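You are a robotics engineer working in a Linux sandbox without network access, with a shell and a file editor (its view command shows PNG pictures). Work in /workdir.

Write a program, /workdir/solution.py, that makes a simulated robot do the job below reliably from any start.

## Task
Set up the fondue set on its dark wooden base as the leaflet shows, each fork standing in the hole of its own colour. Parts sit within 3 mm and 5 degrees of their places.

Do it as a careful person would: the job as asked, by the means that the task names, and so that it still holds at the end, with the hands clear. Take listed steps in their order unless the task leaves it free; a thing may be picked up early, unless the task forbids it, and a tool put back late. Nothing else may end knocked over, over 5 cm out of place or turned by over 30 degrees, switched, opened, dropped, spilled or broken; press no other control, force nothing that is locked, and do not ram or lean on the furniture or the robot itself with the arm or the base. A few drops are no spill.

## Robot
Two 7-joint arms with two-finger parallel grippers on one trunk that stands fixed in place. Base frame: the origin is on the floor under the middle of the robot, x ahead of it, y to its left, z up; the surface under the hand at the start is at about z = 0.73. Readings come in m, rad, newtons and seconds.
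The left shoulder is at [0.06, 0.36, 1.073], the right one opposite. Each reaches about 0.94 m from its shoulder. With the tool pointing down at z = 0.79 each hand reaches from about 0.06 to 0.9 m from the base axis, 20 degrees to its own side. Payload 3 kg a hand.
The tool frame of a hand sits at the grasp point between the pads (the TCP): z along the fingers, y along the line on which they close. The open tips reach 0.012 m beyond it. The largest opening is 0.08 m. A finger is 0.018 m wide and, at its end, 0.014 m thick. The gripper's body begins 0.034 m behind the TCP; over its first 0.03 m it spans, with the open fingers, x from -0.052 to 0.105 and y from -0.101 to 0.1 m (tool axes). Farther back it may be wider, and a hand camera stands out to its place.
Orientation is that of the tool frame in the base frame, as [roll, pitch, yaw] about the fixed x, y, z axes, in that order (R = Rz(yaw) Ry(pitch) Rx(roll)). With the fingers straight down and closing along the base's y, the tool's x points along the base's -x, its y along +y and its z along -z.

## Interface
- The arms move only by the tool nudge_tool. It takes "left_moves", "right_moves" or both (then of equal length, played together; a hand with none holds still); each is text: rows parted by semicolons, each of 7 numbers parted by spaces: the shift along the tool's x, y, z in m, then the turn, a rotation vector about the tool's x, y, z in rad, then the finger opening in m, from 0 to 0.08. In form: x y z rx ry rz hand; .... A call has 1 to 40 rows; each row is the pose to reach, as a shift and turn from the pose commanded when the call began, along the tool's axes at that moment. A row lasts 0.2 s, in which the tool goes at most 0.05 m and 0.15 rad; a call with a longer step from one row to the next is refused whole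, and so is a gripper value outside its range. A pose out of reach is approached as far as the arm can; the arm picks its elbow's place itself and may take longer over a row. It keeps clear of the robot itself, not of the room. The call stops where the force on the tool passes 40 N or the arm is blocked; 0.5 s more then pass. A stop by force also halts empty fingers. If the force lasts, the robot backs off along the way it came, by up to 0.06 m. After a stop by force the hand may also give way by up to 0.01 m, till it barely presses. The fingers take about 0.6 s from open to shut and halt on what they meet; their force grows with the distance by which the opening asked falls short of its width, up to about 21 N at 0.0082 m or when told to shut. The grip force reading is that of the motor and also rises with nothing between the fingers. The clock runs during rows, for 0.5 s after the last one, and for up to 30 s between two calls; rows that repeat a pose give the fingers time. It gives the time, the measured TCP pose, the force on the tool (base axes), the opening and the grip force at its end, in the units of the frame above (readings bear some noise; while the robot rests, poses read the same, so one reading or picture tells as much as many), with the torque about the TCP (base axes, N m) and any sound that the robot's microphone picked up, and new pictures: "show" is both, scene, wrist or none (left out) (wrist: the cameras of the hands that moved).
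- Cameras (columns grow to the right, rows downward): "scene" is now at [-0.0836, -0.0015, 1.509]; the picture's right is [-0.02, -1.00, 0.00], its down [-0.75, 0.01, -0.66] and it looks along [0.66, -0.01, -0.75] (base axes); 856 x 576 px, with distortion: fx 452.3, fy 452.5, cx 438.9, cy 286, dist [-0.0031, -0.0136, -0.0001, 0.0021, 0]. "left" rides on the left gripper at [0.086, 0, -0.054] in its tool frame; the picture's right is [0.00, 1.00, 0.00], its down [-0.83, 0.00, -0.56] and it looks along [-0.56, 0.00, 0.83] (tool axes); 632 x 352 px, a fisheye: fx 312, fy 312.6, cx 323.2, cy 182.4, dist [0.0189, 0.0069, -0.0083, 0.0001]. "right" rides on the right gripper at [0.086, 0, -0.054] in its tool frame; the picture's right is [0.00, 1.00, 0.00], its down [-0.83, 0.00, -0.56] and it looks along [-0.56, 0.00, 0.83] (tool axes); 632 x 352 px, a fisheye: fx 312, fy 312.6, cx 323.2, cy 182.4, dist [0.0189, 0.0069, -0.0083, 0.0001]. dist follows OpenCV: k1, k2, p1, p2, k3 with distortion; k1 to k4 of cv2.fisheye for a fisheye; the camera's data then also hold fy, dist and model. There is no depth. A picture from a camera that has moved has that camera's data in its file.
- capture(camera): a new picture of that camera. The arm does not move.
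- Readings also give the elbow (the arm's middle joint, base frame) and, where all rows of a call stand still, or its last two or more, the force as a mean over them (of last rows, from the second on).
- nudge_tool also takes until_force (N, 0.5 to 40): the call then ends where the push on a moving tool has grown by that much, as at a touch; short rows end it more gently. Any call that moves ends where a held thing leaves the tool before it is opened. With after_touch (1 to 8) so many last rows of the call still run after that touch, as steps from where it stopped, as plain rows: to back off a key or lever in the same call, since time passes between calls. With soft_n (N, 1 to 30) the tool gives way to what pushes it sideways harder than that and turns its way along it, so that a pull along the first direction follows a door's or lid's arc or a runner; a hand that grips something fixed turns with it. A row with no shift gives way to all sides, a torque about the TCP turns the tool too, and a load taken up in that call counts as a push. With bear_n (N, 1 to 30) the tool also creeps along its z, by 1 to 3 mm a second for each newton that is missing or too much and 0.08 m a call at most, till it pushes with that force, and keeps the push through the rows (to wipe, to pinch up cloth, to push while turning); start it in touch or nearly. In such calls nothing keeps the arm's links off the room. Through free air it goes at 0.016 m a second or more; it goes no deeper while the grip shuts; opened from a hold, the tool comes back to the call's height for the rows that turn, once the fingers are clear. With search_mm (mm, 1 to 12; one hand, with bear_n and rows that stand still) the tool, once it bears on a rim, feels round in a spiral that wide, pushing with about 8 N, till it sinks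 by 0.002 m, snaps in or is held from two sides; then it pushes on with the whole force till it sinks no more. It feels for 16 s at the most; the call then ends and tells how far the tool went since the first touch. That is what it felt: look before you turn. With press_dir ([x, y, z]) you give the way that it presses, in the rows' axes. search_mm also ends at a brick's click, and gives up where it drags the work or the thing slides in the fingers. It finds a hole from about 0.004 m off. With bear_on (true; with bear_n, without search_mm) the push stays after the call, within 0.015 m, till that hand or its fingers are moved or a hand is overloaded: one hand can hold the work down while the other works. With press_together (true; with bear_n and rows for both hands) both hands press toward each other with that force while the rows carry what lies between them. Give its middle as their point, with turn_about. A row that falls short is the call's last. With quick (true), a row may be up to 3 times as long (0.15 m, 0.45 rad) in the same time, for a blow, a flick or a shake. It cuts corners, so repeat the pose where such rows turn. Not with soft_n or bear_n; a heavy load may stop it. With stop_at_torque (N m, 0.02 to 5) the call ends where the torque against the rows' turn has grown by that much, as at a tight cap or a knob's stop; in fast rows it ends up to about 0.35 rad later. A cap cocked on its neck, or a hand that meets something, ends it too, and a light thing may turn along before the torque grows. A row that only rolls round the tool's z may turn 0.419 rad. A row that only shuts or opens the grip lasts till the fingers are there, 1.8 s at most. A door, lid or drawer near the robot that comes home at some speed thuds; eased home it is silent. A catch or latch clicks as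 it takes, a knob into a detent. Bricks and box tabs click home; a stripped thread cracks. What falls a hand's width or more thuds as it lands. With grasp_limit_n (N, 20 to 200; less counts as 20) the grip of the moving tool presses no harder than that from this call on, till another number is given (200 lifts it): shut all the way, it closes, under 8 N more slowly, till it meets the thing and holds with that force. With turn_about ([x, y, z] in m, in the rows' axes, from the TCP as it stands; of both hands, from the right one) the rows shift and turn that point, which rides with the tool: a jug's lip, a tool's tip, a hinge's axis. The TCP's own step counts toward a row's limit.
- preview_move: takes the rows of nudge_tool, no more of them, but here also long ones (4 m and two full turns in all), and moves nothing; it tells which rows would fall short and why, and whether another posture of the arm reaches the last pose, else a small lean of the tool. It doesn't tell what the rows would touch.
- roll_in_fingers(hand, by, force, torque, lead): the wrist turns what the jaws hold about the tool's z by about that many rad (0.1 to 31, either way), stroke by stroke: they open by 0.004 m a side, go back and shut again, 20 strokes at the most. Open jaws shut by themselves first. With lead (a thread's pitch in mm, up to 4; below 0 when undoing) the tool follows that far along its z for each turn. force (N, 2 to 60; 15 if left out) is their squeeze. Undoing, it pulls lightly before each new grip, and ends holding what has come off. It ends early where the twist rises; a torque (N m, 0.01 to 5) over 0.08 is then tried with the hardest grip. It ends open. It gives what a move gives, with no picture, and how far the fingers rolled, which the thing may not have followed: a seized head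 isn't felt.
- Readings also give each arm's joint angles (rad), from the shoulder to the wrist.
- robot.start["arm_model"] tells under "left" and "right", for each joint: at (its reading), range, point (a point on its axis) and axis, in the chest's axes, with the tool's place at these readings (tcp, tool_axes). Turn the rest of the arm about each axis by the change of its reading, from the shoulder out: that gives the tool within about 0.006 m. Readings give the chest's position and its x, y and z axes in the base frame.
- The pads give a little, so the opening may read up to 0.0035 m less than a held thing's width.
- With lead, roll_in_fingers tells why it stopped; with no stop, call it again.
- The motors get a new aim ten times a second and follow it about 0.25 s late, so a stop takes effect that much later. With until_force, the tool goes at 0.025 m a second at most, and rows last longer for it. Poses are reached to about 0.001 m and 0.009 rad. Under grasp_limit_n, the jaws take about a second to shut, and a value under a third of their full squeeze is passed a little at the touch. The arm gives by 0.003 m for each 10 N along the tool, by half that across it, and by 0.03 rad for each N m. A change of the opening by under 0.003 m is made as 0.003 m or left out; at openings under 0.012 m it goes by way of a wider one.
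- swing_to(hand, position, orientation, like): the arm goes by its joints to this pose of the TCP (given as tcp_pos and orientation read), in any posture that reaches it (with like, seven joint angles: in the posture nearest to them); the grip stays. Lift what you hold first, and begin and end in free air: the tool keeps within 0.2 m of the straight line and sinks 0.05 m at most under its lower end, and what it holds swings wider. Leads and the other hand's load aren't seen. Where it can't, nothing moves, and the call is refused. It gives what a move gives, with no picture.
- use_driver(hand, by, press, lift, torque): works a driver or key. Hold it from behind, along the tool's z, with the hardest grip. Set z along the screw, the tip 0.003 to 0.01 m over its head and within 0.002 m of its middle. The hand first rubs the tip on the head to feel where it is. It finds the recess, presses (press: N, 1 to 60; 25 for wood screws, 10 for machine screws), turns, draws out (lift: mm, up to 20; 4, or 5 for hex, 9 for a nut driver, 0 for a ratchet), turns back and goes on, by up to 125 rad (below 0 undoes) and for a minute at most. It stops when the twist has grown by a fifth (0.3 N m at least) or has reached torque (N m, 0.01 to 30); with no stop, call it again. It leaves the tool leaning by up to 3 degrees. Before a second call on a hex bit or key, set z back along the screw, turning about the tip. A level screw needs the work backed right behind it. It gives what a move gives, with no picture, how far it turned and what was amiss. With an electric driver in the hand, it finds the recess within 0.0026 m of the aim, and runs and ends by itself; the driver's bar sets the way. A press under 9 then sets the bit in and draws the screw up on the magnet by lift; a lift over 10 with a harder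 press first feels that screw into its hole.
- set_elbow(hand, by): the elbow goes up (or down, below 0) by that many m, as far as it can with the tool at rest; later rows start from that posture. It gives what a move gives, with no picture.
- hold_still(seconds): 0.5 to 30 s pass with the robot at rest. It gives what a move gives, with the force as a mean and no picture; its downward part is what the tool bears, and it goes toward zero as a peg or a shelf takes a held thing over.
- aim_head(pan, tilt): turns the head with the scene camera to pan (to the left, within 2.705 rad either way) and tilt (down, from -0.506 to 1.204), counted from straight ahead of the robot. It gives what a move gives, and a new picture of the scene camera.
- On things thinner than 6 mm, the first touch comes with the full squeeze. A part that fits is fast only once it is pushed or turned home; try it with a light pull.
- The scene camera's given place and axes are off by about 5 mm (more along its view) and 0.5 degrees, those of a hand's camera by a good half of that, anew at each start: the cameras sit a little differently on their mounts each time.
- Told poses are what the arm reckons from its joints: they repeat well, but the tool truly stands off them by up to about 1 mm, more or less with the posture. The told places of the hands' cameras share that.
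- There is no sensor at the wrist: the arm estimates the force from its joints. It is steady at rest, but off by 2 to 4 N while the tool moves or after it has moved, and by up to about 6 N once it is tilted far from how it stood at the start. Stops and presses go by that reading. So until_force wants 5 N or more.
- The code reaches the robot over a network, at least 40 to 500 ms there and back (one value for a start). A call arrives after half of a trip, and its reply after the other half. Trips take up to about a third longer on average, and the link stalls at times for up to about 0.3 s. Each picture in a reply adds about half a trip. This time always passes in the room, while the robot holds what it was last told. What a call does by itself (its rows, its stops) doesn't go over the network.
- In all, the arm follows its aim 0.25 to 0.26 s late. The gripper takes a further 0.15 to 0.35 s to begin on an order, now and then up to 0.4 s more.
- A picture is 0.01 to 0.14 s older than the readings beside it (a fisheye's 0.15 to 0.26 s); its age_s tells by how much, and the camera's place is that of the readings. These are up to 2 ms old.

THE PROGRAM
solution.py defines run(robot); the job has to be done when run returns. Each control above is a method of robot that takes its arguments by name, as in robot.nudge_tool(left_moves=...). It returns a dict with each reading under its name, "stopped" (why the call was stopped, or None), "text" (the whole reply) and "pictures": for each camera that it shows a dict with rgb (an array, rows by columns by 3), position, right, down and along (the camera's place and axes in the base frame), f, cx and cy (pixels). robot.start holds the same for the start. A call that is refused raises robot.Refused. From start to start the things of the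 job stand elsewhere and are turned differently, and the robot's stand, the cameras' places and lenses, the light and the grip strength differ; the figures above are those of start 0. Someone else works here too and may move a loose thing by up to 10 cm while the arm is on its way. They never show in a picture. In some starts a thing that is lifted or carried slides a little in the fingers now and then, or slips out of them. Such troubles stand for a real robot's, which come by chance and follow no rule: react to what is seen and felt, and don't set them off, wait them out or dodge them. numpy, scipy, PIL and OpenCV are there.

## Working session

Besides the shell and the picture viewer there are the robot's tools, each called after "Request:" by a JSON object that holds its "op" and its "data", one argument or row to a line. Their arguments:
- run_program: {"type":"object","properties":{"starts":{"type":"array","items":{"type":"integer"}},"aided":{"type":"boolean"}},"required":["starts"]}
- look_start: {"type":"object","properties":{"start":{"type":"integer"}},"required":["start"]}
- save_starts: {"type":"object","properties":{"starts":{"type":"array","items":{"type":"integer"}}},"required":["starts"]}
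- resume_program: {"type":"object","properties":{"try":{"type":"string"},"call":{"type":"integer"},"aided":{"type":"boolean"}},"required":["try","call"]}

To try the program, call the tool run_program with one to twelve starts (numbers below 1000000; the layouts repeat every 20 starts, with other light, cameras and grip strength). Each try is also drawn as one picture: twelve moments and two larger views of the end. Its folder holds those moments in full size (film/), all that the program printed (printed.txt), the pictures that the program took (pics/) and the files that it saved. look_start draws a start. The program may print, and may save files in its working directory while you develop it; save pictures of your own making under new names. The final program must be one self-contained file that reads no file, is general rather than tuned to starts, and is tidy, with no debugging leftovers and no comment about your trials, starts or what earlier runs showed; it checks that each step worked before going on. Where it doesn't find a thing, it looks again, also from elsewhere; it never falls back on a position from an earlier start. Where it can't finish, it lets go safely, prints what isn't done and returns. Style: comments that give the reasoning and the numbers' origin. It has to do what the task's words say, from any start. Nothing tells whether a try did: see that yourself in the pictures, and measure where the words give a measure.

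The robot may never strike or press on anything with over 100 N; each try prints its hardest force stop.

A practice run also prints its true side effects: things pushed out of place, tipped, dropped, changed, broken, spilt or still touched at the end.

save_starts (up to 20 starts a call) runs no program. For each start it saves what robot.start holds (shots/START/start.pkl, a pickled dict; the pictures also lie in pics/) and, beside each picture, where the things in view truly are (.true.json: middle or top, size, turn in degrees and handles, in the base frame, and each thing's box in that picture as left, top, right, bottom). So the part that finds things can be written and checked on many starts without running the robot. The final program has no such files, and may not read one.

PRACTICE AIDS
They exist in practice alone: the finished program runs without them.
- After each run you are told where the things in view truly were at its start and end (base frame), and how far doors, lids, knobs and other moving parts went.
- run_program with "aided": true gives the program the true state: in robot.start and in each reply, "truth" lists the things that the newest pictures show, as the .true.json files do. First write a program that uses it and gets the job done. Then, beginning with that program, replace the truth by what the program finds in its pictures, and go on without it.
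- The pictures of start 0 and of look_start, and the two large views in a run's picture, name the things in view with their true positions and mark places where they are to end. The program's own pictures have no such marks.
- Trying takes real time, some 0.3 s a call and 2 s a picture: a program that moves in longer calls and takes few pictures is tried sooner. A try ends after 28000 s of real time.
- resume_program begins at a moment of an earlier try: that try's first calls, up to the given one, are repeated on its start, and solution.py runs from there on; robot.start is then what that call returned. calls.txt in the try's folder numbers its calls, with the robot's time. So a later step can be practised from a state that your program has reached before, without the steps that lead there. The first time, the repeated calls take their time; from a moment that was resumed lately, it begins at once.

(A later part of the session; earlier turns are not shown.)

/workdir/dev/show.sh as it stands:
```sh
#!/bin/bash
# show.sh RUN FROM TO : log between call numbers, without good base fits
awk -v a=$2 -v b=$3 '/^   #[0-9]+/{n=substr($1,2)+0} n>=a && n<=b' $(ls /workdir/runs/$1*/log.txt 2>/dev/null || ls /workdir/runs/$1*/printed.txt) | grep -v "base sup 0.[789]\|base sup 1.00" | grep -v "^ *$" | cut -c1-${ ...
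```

```bash
cd /workdir; ls -la runs/*/calls.pkl runs/*/log.pkl 2>/dev/null; ls shots | head -50 | tr '\n' ' '; ls shots/0 shots/0/pics; df -h /workdir | tail -1; dev/show.sh 016_start19 192 272 200 | grep -v "^      fit.* base "
```

```text
-rw-r--r-- 1 agent agent 26883204 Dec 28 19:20 runs/006_start0/log.pkl
-rw-r--r-- 1 agent agent 39005018 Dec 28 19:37 runs/007_start0/log.pkl
-rw-r--r-- 1 agent agent  4994623 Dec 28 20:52 runs/010_start8/calls.pkl
0 1 10 11 12 13 14 15 16 17 18 19 2 20 21 22 23 24 25 26 27 28 29 3 30 31 32 33 34 35 36 37 38 39 4 5 6 7 8 9 shots/0:
pics
start.pkl

shots/0/pics:
000_left.json
000_left.png
000_left.true.json
000_right.json
000_right.png
000_right.true.json
000_scene.json
000_scene.png
000_scene.true.json
/dev/vda        252G  1.9G   80G   3% /
   #192 t589 R rows 3 {} -> p [ 686.8 -140.1  928.1] F [-2.4  0.5 -0.5] w 26.5  
   #193 t592 R rows 9 {'show': 'wrist'} -> p [ 685.9 -140.3  997.8] F [-0.5 -0.5 -1.8] w 26.5  
      fit[191] collar sup 0.76 view 1.00 p [678.7 -99.8 904. ] d [0.6 0.2 0.1] tilt 0.5 yaw 7.5 | vs truth [0.6 0.2 1. ] tilt 0.0 yaw 93.0
   => collar off [-0.3 -0.7  0.1] tilt 0.5 yaw -82.5 misfit 0.26
CARRY fork
   plan fork right score 0.67 merit 0.75 lean 8 grip [ -0.   0. 175.] target [-127.  -50.   10.]
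   #194 t594 R rows 3 {} -> p [ 686.1 -140.4  998.8] F [-0.6 -0.2 -1.5] w 18.3  
   #195 t598 R rows 20 {'show': 'wrist'} -> p [526.1 253.3 982.3] F [-1.8  0.2 -1.6] w 18.3  
      fit[192] fork sup 1.00 view 0.76 p [525.  253.4 739.2] d [-0.6  0.1 -0.1] tilt 0.2 yaw 90.1 marks 1.00/48 | vs truth [0.3 0.4 0.2] tilt 0.0 yaw 90.0
   plan fork right score 0.67 merit 0.71 lean 15 grip [  0.   0. 175.] target [-127.  -50.   10.]
   GRASP fork right score 0.67 merit 0.71 lean 15 grip [  0.   0. 175.] target [-127.  -50.   10.]
   #196 t604 R rows 24 {'until_force': 8} -> p [526.  253.3 914.9] F [-0.6  0.9 -0.4] w 18.3  
   #197 t606 R rows 3 {} -> p [526.  253.2 914.9] F [-0.5  0.7 -0.2] w 8.2  
   #198 t609 R rows 11 {'show': 'wrist'} -> p [525.7 253.3 979.7] F [-1.2 -1.5 -1.2] w 8.2  
      fit[193] fork sup 0.90 view 1.00 p [525.9 253.5 803.8] d [ 0.8 -0.2  0. ] tilt 0.5 yaw 90.0 held0 tcp [  0.   -1.7 175.7] marks 0.96/52 | vs truth [ 0.   0.5 -0.3] tilt 0.0 yaw 90.0
INSERT fork
   #199 t617 R rows 34 {'show': 'wrist'} -> p [ 728.1 -227.8  990.7] F [-1.7  0.4  0.7] w 8.2  
      fit[194] fork sup 0.88 view 1.00 p [ 727.7 -226.8  815.2] d [-0.1  0.2 -0. ] tilt 0.6 yaw 89.9 held0 tcp [  0.2  -2.4 175.7] marks 0.94/52 | vs truth [-0.2 -0.   0.2] tilt 0.0 yaw 90.0
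   #200 t620 R rows 10 {'until_force': 8, 'show': 'wrist'} -> p [ 729.5 -226.4  968.7] F [-2.2 -0.9 -0.8] w 8.2  
      fit[196] fork sup 0.82 view 1.00 p [ 726.8 -225.8  792.8] d [-0.7 -0.1  0. ] tilt 0.2 yaw 90.0 held0 tcp [  0.1  -2.5 175.7] marks 0.84/52 | vs truth [ 0.1 -0.  -0.2] tilt 1.0 yaw 90.0
   #201 t622 R rows 4 {'until_force': 8, 'show': 'wrist'} -> p [ 730.2 -226.4  964.7] F [-2.7 -0.6 -2.2] w 8.2  
      fit[198] fork sup 0.79 view 1.00 p [ 725.  -225.7  789. ] d [-2.5 -0.2  0.1] tilt 1.5 yaw 90.0 held0 tcp [ -0.   -0.9 175.6] marks 0.86/52 | vs truth [-0.5  0.2 -0. ] tilt 1.0 yaw 90.0
   #202 t624 R rows 5 {'until_force': 8, 'show': 'wrist'} -> p [ 728.3 -227.6  964.7] F [-2.2 -0.3 -1.2] w 8.2  
      fit[200] fork sup 0.78 view 1.00 p [ 725.3 -227.5  789.1] d [-1.  -0.1  0. ] tilt 1.3 yaw 89.9 held0 tcp [ -0.1   0.5 175.6] marks 0.88/52 | vs truth [-0.6 -0.4  0.1] tilt 0.0 yaw 90.0
   #203 t626 R rows 5 {'until_force': 8, 'show': 'wrist'} -> p [ 726.7 -226.7  964.1] F [-1.5 -0.3 -2.2] w 8.2  
      fit[202] fork sup 0.77 view 1.00 p [ 725.1 -227.1  788.6] d [-2.7 -0.4  0. ] tilt 1.5 yaw 90.0 held0 tcp [ -0.4   2.7 175.6] marks 0.77/52 | vs truth [-0.5  0.5  0.5] tilt 2.0 yaw 90.0
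   #204 t629 R rows 34 {'until_force': 6} -> p [ 724.6 -227.5  959.9] F [-2.   0.3  1.6] w 8.2 TOUCH 
   #205 t631 R rows 5 {'show': 'wrist'} -> p [ 724.  -227.6  971.8] F [-2.7 -1.3  0. ] w 8.2  
      fit[204] fork sup 0.63 view 1.00 p [ 728.2 -226.7  797.2] d [ 0.3 -0.   0. ] tilt 0.8 yaw 90.4 held0 tcp [ -0.4   1.  174.8] marks 0.79/52 | vs truth [-1.2  0.2  1.2] tilt 3.0 yaw 90.0
   #206 t633 R rows 5 {'until_force': 8, 'show': 'wrist'} -> p [ 726.6 -227.3  968.9] F [-1.3 -0.1 -0.4] w 8.2  
      fit[206] fork sup 0.63 view 1.00 p [ 728.  -227.7  793.9] d [ 0.4 -0.   0. ] tilt 0.5 yaw 90.0 held0 tcp [ -0.3   0.3 174.8] marks 0.77/52 | vs truth [-1.4 -0.   0.9] tilt 2.0 yaw 90.0
   #207 t635 R rows 4 {'until_force': 8, 'show': 'wrist'} -> p [ 726.6 -226.5  964. ] F [-0.2 -1.2 -0.7] w 8.2  
      fit[208] fork sup 0.65 view 1.00 p [ 728.5 -227.1  789.3] d [0.6 0.1 0. ] tilt 0.7 yaw 90.0 held0 tcp [ -0.3  -0.1 174.8] marks 0.77/52 | vs truth [-1.5  0.5  1.3] tilt 2.0 yaw 90.0
   #208 t637 R rows 5 {'until_force': 8, 'show': 'wrist'} -> p [ 725.4 -225.7  963.9] F [ 0.1  1.5 -0.1] w 8.2  
      fit[210] fork sup 0.68 view 1.00 p [ 724.9 -226.3  789.1] d [-2.6 -0.1  0. ] tilt 1.0 yaw 90.0 held0 tcp [ -0.2   2.  174.8] marks 0.72/52 | vs truth [-1.5  0.3  1.1] tilt 2.0 yaw 90.0
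   #209 t640 R rows 5 {'until_force': 8, 'show': 'wrist'} -> p [ 727.5 -226.8  963.7] F [-0.7  0.9  0.1] w 8.2  
      fit[212] fork sup 0.69 view 1.00 p [ 725.2 -227.   788.9] d [-1.8  0.4  0. ] tilt 2.3 yaw 90.0 held0 tcp [ -0.    4.3 174.7] marks 0.69/52 | vs truth [-1.   0.3  0.8] tilt 2.0 yaw 90.0
   #210 t643 R rows 36 {'until_force': 6} -> p [ 723.1 -226.6  959.7] F [-0.6 -1.5  0.6] w 8.2 TOUCH 
   #211 t645 R rows 5 {'show': 'wrist'} -> p [ 723.  -226.6  971.7] F [-1.3  0.2 -0.8] w 8.2  
      fit[214] fork sup 0.73 view 1.00 p [ 732.3 -225.6  794.9] d [ 4.7 -0.1 -2.5] tilt 1.7 yaw 90.0 held1 tcp [ -0.1   3.8 177. ] marks 0.80/52 | vs truth [ 1.4  0.2 -1.1] tilt 5.0 yaw 90.0
   #212 t647 R rows 5 {'until_force': 8, 'show': 'wrist'} -> p [ 723.3 -227.1  971.4] F [-0.8 -1.2  0. ] w 8.2  
      fit[216] fork sup 0.70 view 1.00 p [ 728.  -226.1  794.2] d [-0.1 -0.  -0. ] tilt 0.1 yaw 90.1 held0 tcp [ -0.3   4.3 177. ] marks 0.84/52 | vs truth [ 2.  -0.2 -0.8] tilt 3.0 yaw 90.0
   #213 t649 R rows 4 {'until_force': 8, 'show': 'wrist'} -> p [ 722.2 -227.4  966.5] F [-1.3  0.1 -0.9] w 8.2  
      fit[218] fork sup 0.83 view 1.00 p [ 724.6 -226.6  789.2] d [-2.1 -0.2 -0.1] tilt 1.3 yaw 90.1 held0 tcp [ -0.4   6.2 177. ] marks 0.85/52 | vs truth [ 1.8  0.4 -0.8] tilt 3.0 yaw 90.0
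   #214 t651 R rows 5 {'until_force': 8, 'show': 'wrist'} -> p [ 721.2 -227.3  967.4] F [-2.   0.2 -0.2] w 8.2  
      fit[220] fork sup 0.69 view 1.00 p [ 724.  -226.6  790.4] d [-2.8 -0.2 -0.1] tilt 1.4 yaw 90.1 held0 tcp [ -0.5   6.8 177. ] marks 0.84/52 | vs truth [ 0.4  0.6 -0.6] tilt 4.0 yaw 90.0
   #215 t653 R rows 5 {'until_force': 8, 'show': 'wrist'} -> p [ 720.4 -227.7  966.5] F [-1.2 -0.4 -1.2] w 8.2  
      fit[222] fork sup 0.65 view 1.00 p [ 730.2 -227.3  789.5] d [2.8 0.1 0.1] tilt 0.9 yaw 90.1 held0 tcp [ -0.4   6.7 177. ] marks 0.84/52 | vs truth [ 1.7 -0.1 -1.5] tilt 5.0 yaw 90.0
   #216 t656 R rows 33 {'until_force': 6} -> p [ 717.2 -227.3  959.2] F [-2.  -1.5 -0.1] w 8.2 TOUCH 
   #217 t674 R rows 5 {'bear_n': 10, 'search_mm': 4} -> p [ 716.  -225.2  958.5] F [-3.8 -0.9 10. ] w 8.2  clock: 673.7 | left_tcp_pos: [0.421, 0.6207, 1.1175] | left_orientation: [-3.136, 0.003, -2.5
   #218 t675 R rows 1 {} -> p [ 716.1 -225.2  958.5] F [-3.3 -0.7  8. ] w 8.2  
   #219 t676 R rows 5 {'show': 'wrist'} -> p [ 716.8 -225.1  966.3] F [-1.5  0.6 -1.7] w 8.2  
PUT_BACK 
INSERT fork
   #220 t684 R rows 35 {'show': 'wrist'} -> p [518.8 252.9 977. ] F [-0.7 -0.6  0.7] w 8.2  
      fit[224] fork sup 0.76 view 1.00 p [538.2 253.8 797.9] d [10.7  0.3 -6.4] tilt 3.8 yaw 90.1 held2 tcp [ -0.6   6.6 180. ] marks 0.82/52 | vs truth [ 6.8  1.  -4.3] tilt 5.0 yaw 90.0
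   #221 t687 R rows 8 {'until_force': 8, 'show': 'wrist'} -> p [518.7 252.8 962.1] F [-2.  -1.1 -0.4] w 8.2  
      fit[226] fork sup 0.82 view 1.00 p [520.2 254.4 782. ] d [-3.9 -0.3 -0.1] tilt 1.9 yaw 90.1 held0 tcp [ -0.6   7.4 180. ] marks 0.90/52 | vs truth [ 4.5  0.2 -5.1] tilt 1.0 yaw 90.0
   #222 t689 R rows 6 {'until_force': 8, 'show': 'wrist'} -> p [518.2 253.2 957.9] F [ 1.  -1.  -0.9] w 8.2  
      fit[228] fork sup 0.77 view 1.00 p [525.9 253.9 777.7] d [0.9 0.1 0.1] tilt 0.3 yaw 90.2 held0 tcp [ -0.6   7.  180. ] marks 0.92/52 | vs truth [ 4.6 -0.1 -5.3] tilt 3.0 yaw 90.0
   #223 t691 R rows 4 {'until_force': 8, 'show': 'wrist'} -> p [517.8 253.  957.1] F [-1.5 -1.  -0.4] w 8.2  
      fit[230] fork sup 0.89 view 1.00 p [520.7 253.9 779.6] d [-5.1  0.1  2.5] tilt 1.6 yaw 90.0 held1 tcp [ -0.1   7.4 177.3] marks 0.95/52 | vs truth [ 3.4 -0.4 -2.4] tilt 3.0 yaw 90.0
   #224 t694 R rows 5 {'until_force': 8, 'show': 'wrist'} -> p [517.9 252.7 955. ] F [-2.3 -1.7  0.1] w 8.2  
      fit[232] fork sup 0.86 view 1.00 p [521.  253.1 777.5] d [-3.4 -0.3 -0.1] tilt 2.5 yaw 90.1 held0 tcp [ -0.4  10.8 177.2] marks 0.96/52 | vs truth [ 3.2  0.4 -2.6] tilt 4.0 yaw 90.0
   #225 t698 R rows 36 {'until_force': 6} -> p [515.7 253.6 943.5] F [-0.3 -0.7  1.4] w 8.2 TOUCH 
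   #226 t699 R rows 5 {'show': 'wrist'} -> p [515.3 253.6 955.5] F [-0.2 -0.1 -0.5] w 8.2  
      fit[234] fork sup 0.78 view 1.00 p [540.2 254.4 770.9] d [ 14.9   0.4 -14.5] tilt 4.0 yaw 90.0 held4 tcp [ -0.3  12.  185.8] marks 0.71/52 | vs truth [ 10.7   0.3 -10.3] tilt 6.0 yaw 90.0
   #227 t702 R rows 9 {'until_force': 8, 'show': 'wrist'} -> p [513.5 252.9 967.2] F [-1.7 -1.1  0.5] w 8.2  
      fit[236] fork sup 0.79 view 1.00 p [525.9 254.  781.2] d [-0.5  0.  -0.1] tilt 1.6 yaw 90.1 held0 tcp [ -0.4  12.8 185.7] marks 0.75/52 | vs truth [ 11.4   0.8 -10.8] tilt 2.0 yaw 90.0
   #228 t704 R rows 4 {'until_force': 8, 'show': 'wrist'} -> p [513.4 253.  963.5] F [-0.7 -0.4  0.2] w 8.2  
      fit[238] fork sup 0.84 view 1.00 p [519.1 253.8 781.8] d [-6.7 -0.4  3.8] tilt 3.6 yaw 90.3 held1 tcp [ -0.6  12.8 181.2] marks 0.89/52 | vs truth [ 7.   0.9 -6.4] tilt 2.0 yaw 90.0
   #229 t707 R rows 6 {'until_force': 8, 'show': 'wrist'} -> p [514.3 252.3 958.8] F [-0.2 -1.2 -1.9] w 8.2  
      fit[240] fork sup 0.72 view 1.00 p [525.9 253.  777.5] d [-1.   0.1 -0.1] tilt 4.8 yaw 89.8 held0 tcp [ -0.6  13.1 180.4] marks 0.83/52 | vs truth [ 7.9  0.1 -6.9] tilt 5.0 yaw 89.0
   #230 t709 R rows 4 {'until_force': 8, 'show': 'wrist'} -> p [513.5 252.7 957.6] F [-0.8  0.  -0.6] w 8.2  
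      fit[242] fork sup 0.72 view 1.00 p [524.1 253.8 777.5] d [-1.2 -0.  -0.1] tilt 8.4 yaw 89.8 held0 tcp [ -0.6  13.2 177.9] marks 0.86/52 | vs truth [ 6.8  0.9 -5.5] tilt 5.0 yaw 89.0
   #231 t712 R rows 35 {'until_force': 6} -> p [514.2 253.3 943.4] F [-1.  -0.7  1. ] w 8.2 TOUCH 
   #232 t714 R rows 5 {'show': 'wrist'} -> p [514.2 253.2 955.1] F [-2.9 -0.3 -0.4] w 8.2  
      fit[244] fork sup 0.80 view 1.00 p [520.4 253.6 778.5] d [-4.3 -0.2 -9.7] tilt 14.6 yaw 89.8 held3 tcp [ -0.6  14.2 170.6] marks 0.85/52 | vs truth [ 5.8 -0.2 -4.6] tilt 5.0 yaw 89.0
   #233 t717 R rows 6 {'until_force': 8, 'show': 'wrist'} -> p [511.  252.3 952.7] F [-2.  -1.  -0.4] w 8.2  
      fit[246] fork sup 0.76 view 1.00 p [515.4 253.3 786.7] d [-9.2 -0.1 -0.4] tilt 24.8 yaw 90.3 held0 tcp [ -0.6  13.5 150.3] marks 0.87/52 | vs truth [ 1.8  0.2 -0.2] tilt 7.0 yaw 90.0
   #234 t719 R rows 11 {'until_force': 8, 'show': 'wrist'} -> p [510.6 252.9 942.8] F [-2.2  0.5  0.4] w 8.2 TOUCH 
   #235 t721 R rows 5 {'show': 'wrist'} -> p [511.1 252.9 955.1] F [-1.3  0.  -0.6] w 8.2  
      fit[248] fork sup 0.45 view 1.00 p [531.8 252.6 792. ] d [  9.   -0.9 -22.7] tilt 41.2 yaw 90.0 held5 tcp [ -0.6  13.5 154. ] marks 0.68/52 NOSHOW | vs truth [  7.4  -0.  -13.1] tilt 9.0 yaw 90.
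   #236 t724 R rows 15 {'until_force': 8, 'show': 'wrist'} -> p [512.2 253.  942.6] F [ 0.1 -0.2  0.9] w 8.2 TOUCH 
   #237 t726 R rows 5 {'show': 'wrist'} -> p [511.8 253.1 954.2] F [-0.9 -0.5 -1.2] w 8.2  
      fit[250] fork sup 0.47 view 1.00 p [532.  253.3 792.5] d [  8.1  -1.  -21.3] tilt 41.2 yaw 90.2 held5 tcp [ -0.6  13.5 154.1] marks 0.74/52 NOSHOW | vs truth [  6.9  -0.3 -11.5] tilt 9.0 yaw 90.
   #238 t729 R rows 15 {'until_force': 8, 'show': 'wrist'} -> p [513.  252.4 942.5] F [-0.2 -1.3  0.9] w 8.2 TOUCH 
   #239 t730 R rows 5 {'show': 'wrist'} -> p [512.7 252.5 954.8] F [-1.5  1.4 -0.3] w 8.2  
      fit[252] fork sup 0.30 view 1.00 p [524.7 252.4 781.6] d [  0.1  -0.9 -33.1] tilt 41.2 yaw 90.2 held7 tcp [ -0.6  13.5 153.8] marks 0.51/52 NOSHOW | vs truth [  2.2  -0.3 -22.5] tilt 9.0 yaw 90.
   #240 t734 R rows 40 {'until_force': 6} -> p [512.9 252.9 942.9] F [-0.5  0.7  0.4] w 8.2 TOUCH 
   #241 t752 R rows 5 {'bear_n': 10, 'search_mm': 4} -> p [512.7 253.  941.7] F [-3.  -0.5  7.8] w 8.2  clock: 751.7 | left_tcp_pos: [0.421, 0.6206, 1.1175] | left_orientation: [-3.136, 0.003, -2.541]
   #242 t753 R rows 1 {} -> p [513.3 252.1 941.8] F [-3.5  1.2  6.5] w 8.2  
   #243 t754 R rows 5 {'show': 'wrist'} -> p [514.5 251.1 950.2] F [-0.6 -0.9  1. ] w 8.2  
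   #244 t756 R rows 40 {'until_force': 6} -> p [514.1 251.4 941.6] F [-1.3 -0.3  0.2] w 8.2 TOUCH 
   #245 t758 R rows 3 {} -> p [514.  251.4 941.6] F [-1.3 -0.3 -0.2] w 17.9  
   #246 t760 R rows 10 {'show': 'wrist'} -> p [ 514.3  251.7 1011.5] F [-0.6 -0.7  0.8] w 17.9  
      fit[254] fork sup 0.00 view 0.69 p [525.1 253.1 739.5] d [0. 0. 0.] tilt 0.1 yaw 90.2 marks 0.00/48 NOSHOW | vs truth [ 0.1 42.   0.5] tilt 0.0 yaw 90.0
   find fork False 17s
fork: the fork does not go in
REVIEW 
CARRY fork
SEEK fork
   #247 t780 R rows 12 {'show': 'wrist'} -> p [ 483.6  181.3 1031.2] F [-1.3 -1.1 -0.9] w 17.9  
   find fork True 11s
      fit[255] fork sup 0.69 view 1.00 p [523.  275.2 777.5] d [ 0. -0. -0.] tilt 103.6 yaw -80.9 FOUND marks 0.80/36 | vs truth [-0.1  0.4 -0.3] tilt 103.0 yaw -94.0
   #248 t794 R rows 12 {'show': 'wrist'} -> p [376.4 246.  906.7] F [ 0.3 -0.3  1.9] w 17.9  
      fit[256] fork sup 0.78 view 1.00 p [524.2 275.3 775.7] d [ 1.8  0.3 -1.7] tilt 101.1 yaw -80.8 marks 0.77/44 | vs truth [0.3 0.2 1.9] tilt 103.0 yaw -94.0
      fit[257] fork sup 0.81 view 1.00 p [524.7 275.4 775.3] d [ 1.3  0.4 -2.1] tilt 100.9 yaw -50.8 loose marks 0.73/44 | vs truth [0.7 0.2 1.9] tilt 103.0 yaw -94.0
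   plan fork right score 1.00 merit 0.84 lean 26 SIDE grip [ 5.  9. 55.] target [ 32. 158. 252.]
   #249 t798 R rows 7 {'show': 'wrist'} -> p [468.8 265.9 845. ] F [-1.   0.   1.1] w 17.9  
      fit[258] fork sup 0.86 view 0.58 p [524.8 275.8 776.6] d [ 1.5  0.6 -0.8] tilt 101.5 yaw -80.6 marks 0.00/4 | vs truth [1.  0.4 2.2] tilt 103.0 yaw -94.0
      fit[259] fork sup 0.87 view 0.58 p [525.  275.8 776.5] d [ 0.4  0.1 -0.9] tilt 101.6 yaw 9.4 loose marks 0.15/4 | vs truth [1.3 0.3 1.9] tilt 103.0 yaw -94.0
   find fork False 18s
SEEK fork
   #250 t822 R rows 21 {'show': 'wrist'} -> p [389.6 189.7 952. ] F [-1.6 -1.1  1.1] w 17.9  
   find fork True 13s
      fit[260] fork sup 0.85 view 1.00 p [522.5 275.2 777.3] d [-0.  0.  0.] tilt 103.5 yaw -20.8 FOUND marks 1.00/40 | vs truth [-0.6  0.3 -0.3] tilt 103.0 yaw -94.0
   #251 t838 R rows 9 {'show': 'wrist'} -> p [377.1 245.5 906.9] F [-1.5 -1.5  1.3] w 17.9  
      fit[261] fork sup 0.81 view 1.00 p [524.8 275.8 775.2] d [ 2.1  0.5 -1.4] tilt 101.2 yaw -80.8 marks 0.82/44 | vs truth [0.9 0.5 1.3] tilt 103.0 yaw -94.0
      fit[262] fork sup 0.82 view 1.00 p [525.  275.9 775. ] d [ 1.5  0.4 -2.1] tilt 100.9 yaw 69.3 loose marks 0.75/44 | vs truth [1.1 0.5 1.6] tilt 103.0 yaw -94.0
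   plan fork right score 1.00 merit 0.84 lean 26 SIDE grip [ 5. -9. 55.] target [ 32. 158. 252.]
   #252 t841 R rows 7 {'show': 'wrist'} -> p [468.7 267.  845.4] F [-1.9  0.2  0.5] w 17.9  
      fit[263] fork sup 0.87 view 0.57 p [524.  275.6 776.6] d [ 0.7  0.1 -0.8] tilt 101.5 yaw -80.7 marks 0.50/4 | vs truth [0.2 0.2 2.2] tilt 103.0 yaw -94.0
      fit[264] fork sup 0.88 view 0.58 p [524.  275.6 776.6] d [ 0.2  0.  -0.8] tilt 101.6 yaw 69.3 loose marks 0.50/4 | vs truth [0.3 0.2 2.1] tilt 103.0 yaw -94.0
   find fork False 14s
SEEK fork
   #253 t862 R rows 21 {'show': 'wrist'} -> p [389.5 187.7 950.2] F [-2.4 -1.7 -0.4] w 17.9  
   find fork True 14s
      fit[265] fork sup 0.81 view 1.00 p [522.4 275.6 778. ] d [0. 0. 0.] tilt 103.4 yaw -20.7 FOUND marks 0.97/40 | vs truth [-0.7  0.4  0.5] tilt 103.0 yaw -94.0
   #254 t879 R rows 9 {'show': 'wrist'} -> p [377.4 246.3 908.3] F [-2.5 -2.3  0.1] w 17.9  
      fit[266] fork sup 0.80 view 1.00 p [524.7 275.5 775.6] d [ 2.2 -0.1 -1.6] tilt 101.0 yaw -80.9 marks 0.84/44 | vs truth [0.7 0.4 2.1] tilt 103.0 yaw -94.0
      fit[267] fork sup 0.84 view 1.00 p [524.9 275.6 775.4] d [ 1.1  0.3 -2. ] tilt 100.9 yaw -50.7 loose marks 0.80/44 | vs truth [0.9 0.3 2.1] tilt 103.0 yaw -94.0
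   plan fork right score 1.00 merit 0.84 lean 26 SIDE grip [ 5.  9. 55.] target [ 32. 158. 252.]
   #255 t882 R rows 7 {'show': 'wrist'} -> p [468.6 266.6 845.5] F [-1.   0.6  0.3] w 17.9  
      fit[268] fork sup 0.83 view 0.58 p [524.2 275.7 776.6] d [ 0.3  0.3 -0.6] tilt 101.7 yaw -80.5 marks 0.37/4 | vs truth [0.5 0.1 2. ] tilt 103.0 yaw -94.0
      fit[269] fork sup 0.85 view 0.58 p [524.4 275.7 776.5] d [ 0.3  0.  -0.7] tilt 101.6 yaw 69.4 loose marks 0.38/4 | vs truth [0.7 0.1 2. ] tilt 103.0 yaw -94.0
   find fork False 14s
SEEK fork
   #256 t903 R rows 21 {'show': 'wrist'} -> p [389.1 188.8 950.8] F [-1.5  0.2 -1. ] w 17.9  
   find fork True 14s
      fit[270] fork sup 0.86 view 1.00 p [522.9 275.3 777.4] d [ 0. -0. -0.] tilt 103.4 yaw -20.7 FOUND marks 1.00/40 | vs truth [-0.2  0.2 -0.1] tilt 103.0 yaw -94.0
   #257 t920 R rows 9 {'show': 'wrist'} -> p [376.5 245.8 907.9] F [-2.3 -0.9  0.1] w 17.9  
      fit[271] fork sup 0.79 view 1.00 p [524.  275.6 776. ] d [ 1.3  0.3 -1.1] tilt 101.5 yaw -80.9 marks 0.80/44 | vs truth [0.2 0.6 1.6] tilt 103.0 yaw -94.0
      fit[272] fork sup 0.79 view 1.00 p [524.  275.6 776. ] d [ 0.8  0.2 -1.4] tilt 101.4 yaw -80.9 loose marks 0.80/44 | vs truth [0.1 0.5 1.9] tilt 103.0 yaw -94.0
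   plan fork right score 1.00 merit 0.84 lean 26 SIDE grip [ 0. 10. 55.] target [ 32. 158. 252.]
   #258 t923 R rows 7 {'show': 'wrist'} -> p [468.1 266.7 844.5] F [-2.5 -1.1 -0.4] w 17.9  
      fit[273] fork sup 0.90 view 0.57 p [524.4 275.6 777. ] d [ 1.4  0.2 -0.4] tilt 101.7 yaw -80.5 marks 0.65/4 | vs truth [0.7 0.1 2.3] tilt 103.0 yaw -94.0
      fit[274] fork sup 0.91 view 0.57 p [524.7 275.7 776.8] d [ 0.   0.  -0.5] tilt 101.9 yaw 9.4 loose marks 0.66/4 | vs truth [1.1 0.2 1.8] tilt 103.0 yaw -94.0
   find fork False 15s
SEEK fork
   #259 t944 R rows 21 {'show': 'wrist'} -> p [388.4 189.2 951.9] F [-0.6 -2.3  0.6] w 17.9  
   find fork True 12s
      fit[275] fork sup 0.85 view 1.00 p [522.9 275.1 777.3] d [0. 0. 0.] tilt 103.4 yaw -20.7 FOUND marks 1.00/40 | vs truth [-0.3  0.1 -0.2] tilt 103.0 yaw -94.0
   #260 t959 R rows 7 {'show': 'wrist'} -> p [382.4 232.4 907.9] F [-1.2 -1.3 -0.9] w 17.9  
      fit[276] fork sup 0.81 view 0.80 p [528.1 275.7 778.5] d [5.3 0.4 1.7] tilt 102.1 yaw -81.5 marks 0.80/44 | vs truth [4.3 1.4 3.2] tilt 103.0 yaw -94.0
      fit[277] fork sup 0.82 view 0.81 p [527.8 275.  781.2] d [0.4 0.1 0.5] tilt 104.5 yaw 68.1 loose marks 0.80/44 | vs truth [4.8 1.8 1.9] tilt 103.0 yaw -94.0
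   plan fork right score 1.00 merit 0.81 lean 29 SIDE grip [ 5. -9. 55.] target [ 32. 158. 252.]
   #261 t963 R rows 8 {'show': 'wrist'} -> p [472.3 266.9 846.5] F [-1.5  1.  -0.4] w 17.9  
      fit[278] fork sup 0.78 view 0.55 p [524.7 275.6 776. ] d [-2.6  0.6 -5.9] tilt 102.1 yaw -80.3 marks 0.00/2 | vs truth [1.1 0.1 0.7] tilt 103.0 yaw -94.0
      fit[279] fork sup 0.88 view 0.56 p [524.3 275.5 776. ] d [ 0.9  0.1 -1.2] tilt 101.4 yaw -20.7 loose marks 0.06/2 | vs truth [0.5 0.1 1.8] tilt 103.0 yaw -94.0
   find fork False 11s
SEEK fork
   #262 t980 R rows 22 {'show': 'wrist'} -> p [392.3 189.5 950.9] F [-0.9 -1.  -0.3] w 17.9  
   find fork True 15s
      fit[280] fork sup 0.85 view 1.00 p [523.  275.4 777.7] d [ 0. -0.  0.] tilt 103.4 yaw -20.6 FOUND marks 1.00/40 | vs truth [-0.1  0.2  0.1] tilt 103.0 yaw -94.0
   #263 t998 R rows 9 {'show': 'wrist'} -> p [377.9 245.7 907.1] F [-2.3 -1.2  2.3] w 17.9  
      fit[281] fork sup 0.78 view 1.00 p [524.2 275.4 775.8] d [ 1.4 -0.  -1.5] tilt 101.2 yaw -80.8 marks 0.77/44 | vs truth [0.3 0.1 1.9] tilt 103.0 yaw -94.0
      fit[282] fork sup 0.81 view 1.00 p [524.3 275.4 775.7] d [ 1.   0.3 -1.7] tilt 101.1 yaw 69.3 loose marks 0.82/44 | vs truth [0.4 0.  2. ] tilt 103.0 yaw -94.0
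   plan fork right score 1.00 merit 0.84 lean 26 SIDE grip [ 5. -9. 55.] target [ 32. 158. 252.]
   #264 t1002 R rows 7 {'show': 'wrist'} -> p [468.4 266.3 845.1] F [-2.5 -0.2 -0.1] w 17.9  
      fit[283] fork sup 0.82 view 0.58 p [524.4 275.5 776.4] d [ 1.1  0.3 -0.9] tilt 101.3 yaw -80.7 marks 0.42/4 | vs truth [0.6 0.1 2.3] tilt 103.0 yaw -94.0
      fit[284] fork sup 0.85 view 0.58 p [524.5 275.5 776.3] d [ 0.3  0.1 -0.9] tilt 101.4 yaw -20.7 loose marks 0.55/4 | vs truth [0.7 0.1 2.1] tilt 103.0 yaw -94.0
   find fork False 19s
SEEK fork
   #265 t1026 R rows 21 {'show': 'wrist'} -> p [388.1 188.8 950.7] F [-2.1 -0.4 -0.8] w 17.9  
   find fork True 15s
      fit[285] fork sup 0.82 view 1.00 p [522.8 275.4 777.5] d [-0.  0.  0.] tilt 103.4 yaw -20.8 FOUND marks 0.97/40 | vs truth [-0.4  0.5  0. ] tilt 103.0 yaw -94.0
   #266 t1044 R rows 9 {'show': 'wrist'} -> p [376.6 246.  908.6] F [-1.9 -1.3 -0.6] w 17.9  
      fit[286] fork sup 0.81 view 1.00 p [524.5 275.8 775.7] d [ 1.9  0.4 -1.5] tilt 101.2 yaw -80.7 marks 0.75/44 | vs truth [0.6 0.5 1.8] tilt 103.0 yaw -94.0
      fit[287] fork sup 0.83 view 1.00 p [525.1 276.  775.2] d [ 1.4  0.4 -2.1] tilt 100.8 yaw -50.7 loose marks 0.82/44 | vs truth [1.1 0.5 2. ] tilt 103.0 yaw -94.0
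   plan fork right score 1.00 merit 0.84 lean 26 SIDE grip [ 5.  9. 55.] target [ 32. 158. 252.]
   #267 t1048 R rows 7 {'show': 'wrist'} -> p [469.6 266.4 844.8] F [ 0.  -0.5  0.5] w 17.9  
      fit[288] fork sup 0.89 view 0.58 p [524.7 275.8 776.5] d [ 1.   0.1 -0.9] tilt 101.5 yaw -80.7 marks 0.24/4 | vs truth [0.9 0.4 2.2] tilt 103.0 yaw -94.0
      fit[289] fork sup 0.91 view 0.58 p [524.8 275.8 776.4] d [ 0.3  0.1 -0.8] tilt 101.6 yaw -50.6 loose marks 0.47/4 | vs truth [1.1 0.4 1.9] tilt 103.0 yaw -94.0
   find fork False 14s
SEEK fork
   #268 t1067 R rows 21 {'show': 'wrist'} -> p [389.  188.5 950.9] F [-1.2 -2.1 -1.1] w 17.9  
   find fork True 16s
      fit[290] fork sup 0.85 view 1.00 p [522.5 275.4 777.5] d [ 0. -0.  0.] tilt 103.5 yaw -20.8 FOUND marks 1.00/40 | vs truth [-0.7  0.4 -0.1] tilt 103.0 yaw -94.0
   #269 t1086 R rows 9 {'show': 'wrist'} -> p [376.2 246.2 907.3] F [-2.6 -1.6  0.5] w 17.9  
      fit[291] fork sup 0.79 view 1.00 p [524.5 275.4 775.7] d [ 1.9 -0.1 -1. ] tilt 101.5 yaw -80.9 marks 0.87/44 | vs truth [0.7 0.3 1.3] tilt 103.0 yaw -94.0
      fit[292] fork sup 0.81 view 1.00 p [524.6 275.6 775.6] d [ 1.2  0.6 -1.8] tilt 101.0 yaw 39.6 loose marks 0.86/44 | vs truth [ 0.7 -0.2  2. ] tilt 103.0 yaw -94.0
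   plan fork right score 1.00 merit 0.84 lean 26 SIDE grip [ 9. -5. 55.] target [ 32. 158. 252.]
   #270 t1090 R rows 7 {'show': 'wrist'} -> p [468.5 265.4 845.9] F [-1.8  0.7  0.6] w 17.9  
      fit[293] fork sup 0.87 view 0.58 p [524.5 275.  776.3] d [ 1.  -0.3 -1. ] tilt 101.5 yaw -80.6 marks 0.55/4 | vs truth [ 0.8 -0.5  1.9] tilt 103.0 yaw -94.0
      fit[294] fork sup 0.90 view 0.58 p [524.8 275.1 776.2] d [ 0.8  0.1 -1.1] tilt 101.5 yaw -20.6 loose marks 0.74/4 | vs truth [ 1.  -0.5  1.9] tilt 103.0 yaw -94.0
   find fork False 15s
fork: the fork is not where it seemed to be
REVIEW 
CARRY fork
SEEK fork
   #271 t1111 R rows 21 {'show': 'wrist'} -> p [388.9 188.1 951.3] F [-1.3 -1.7  1.2] w 17.9  
   find fork True 13s
      fit[295] fork sup 0.84 view 1.00 p [522.8 275.3 777.6] d [ 0. -0.  0.] tilt 103.4 yaw -20.7 FOUND marks 1.00/40 | vs truth [-0.3  0.2  0.1] tilt 103.0 yaw -94.0
   #272 t1127 R rows 9 {'show': 'wrist'} -> p [376.6 246.1 906.8] F [-1.7 -0.7 -0.6] w 17.9  
      fit[296] fork sup 0.81 view 1.00 p [524.8 275.5 775.6] d [ 2.1  0.3 -1.6] tilt 101.2 yaw -80.8 marks 0.84/44 | vs truth [0.9 0.3 1.7] tilt 103.0 yaw -94.0
      fit[297] fork sup 0.84 view 1.00 p [525.5 275.7 775.1] d [ 1.6  0.5 -2.2] tilt 101.0 yaw -50.7 loose marks 0.80/44 | vs truth [1.5 0.4 1.6] tilt 103.0 yaw -94.0
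   plan fork right score 1.00 merit 0.84 lean 26 SIDE grip [ 5.  9. 55.] target [ 32. 158. 252.]
```

View /workdir/runs/016_start19/film.png

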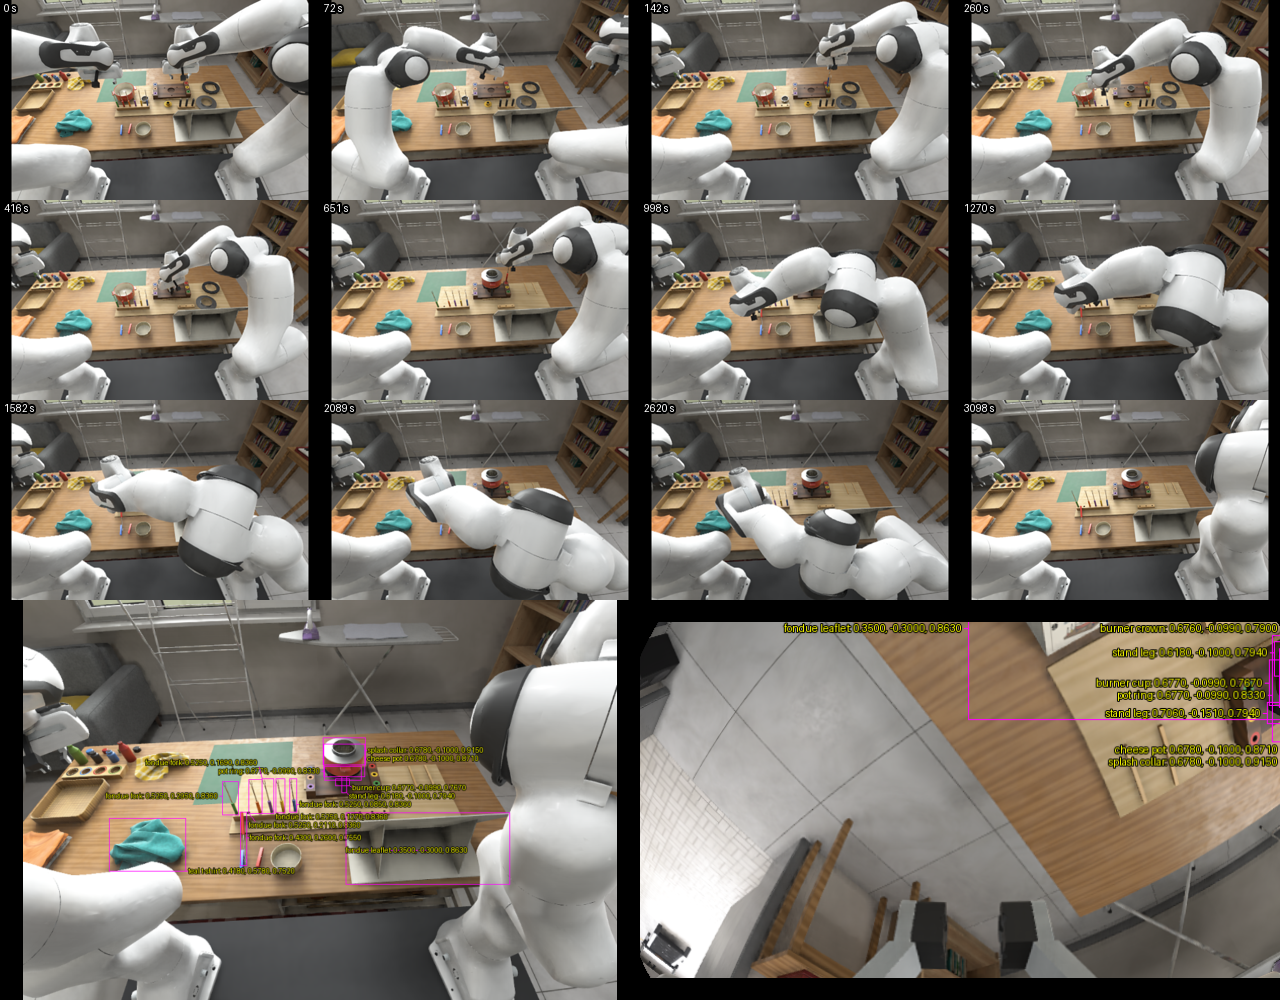

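```bash
cd /workdir; dev/show.sh 016_start1/ 140 222 190 | grep -v "^      fit.* base " | cut -c1-190 | head -150
```

```text
ls: cannot access '/workdir/runs/016_start1/*/printed.txt': No such file or directory
```

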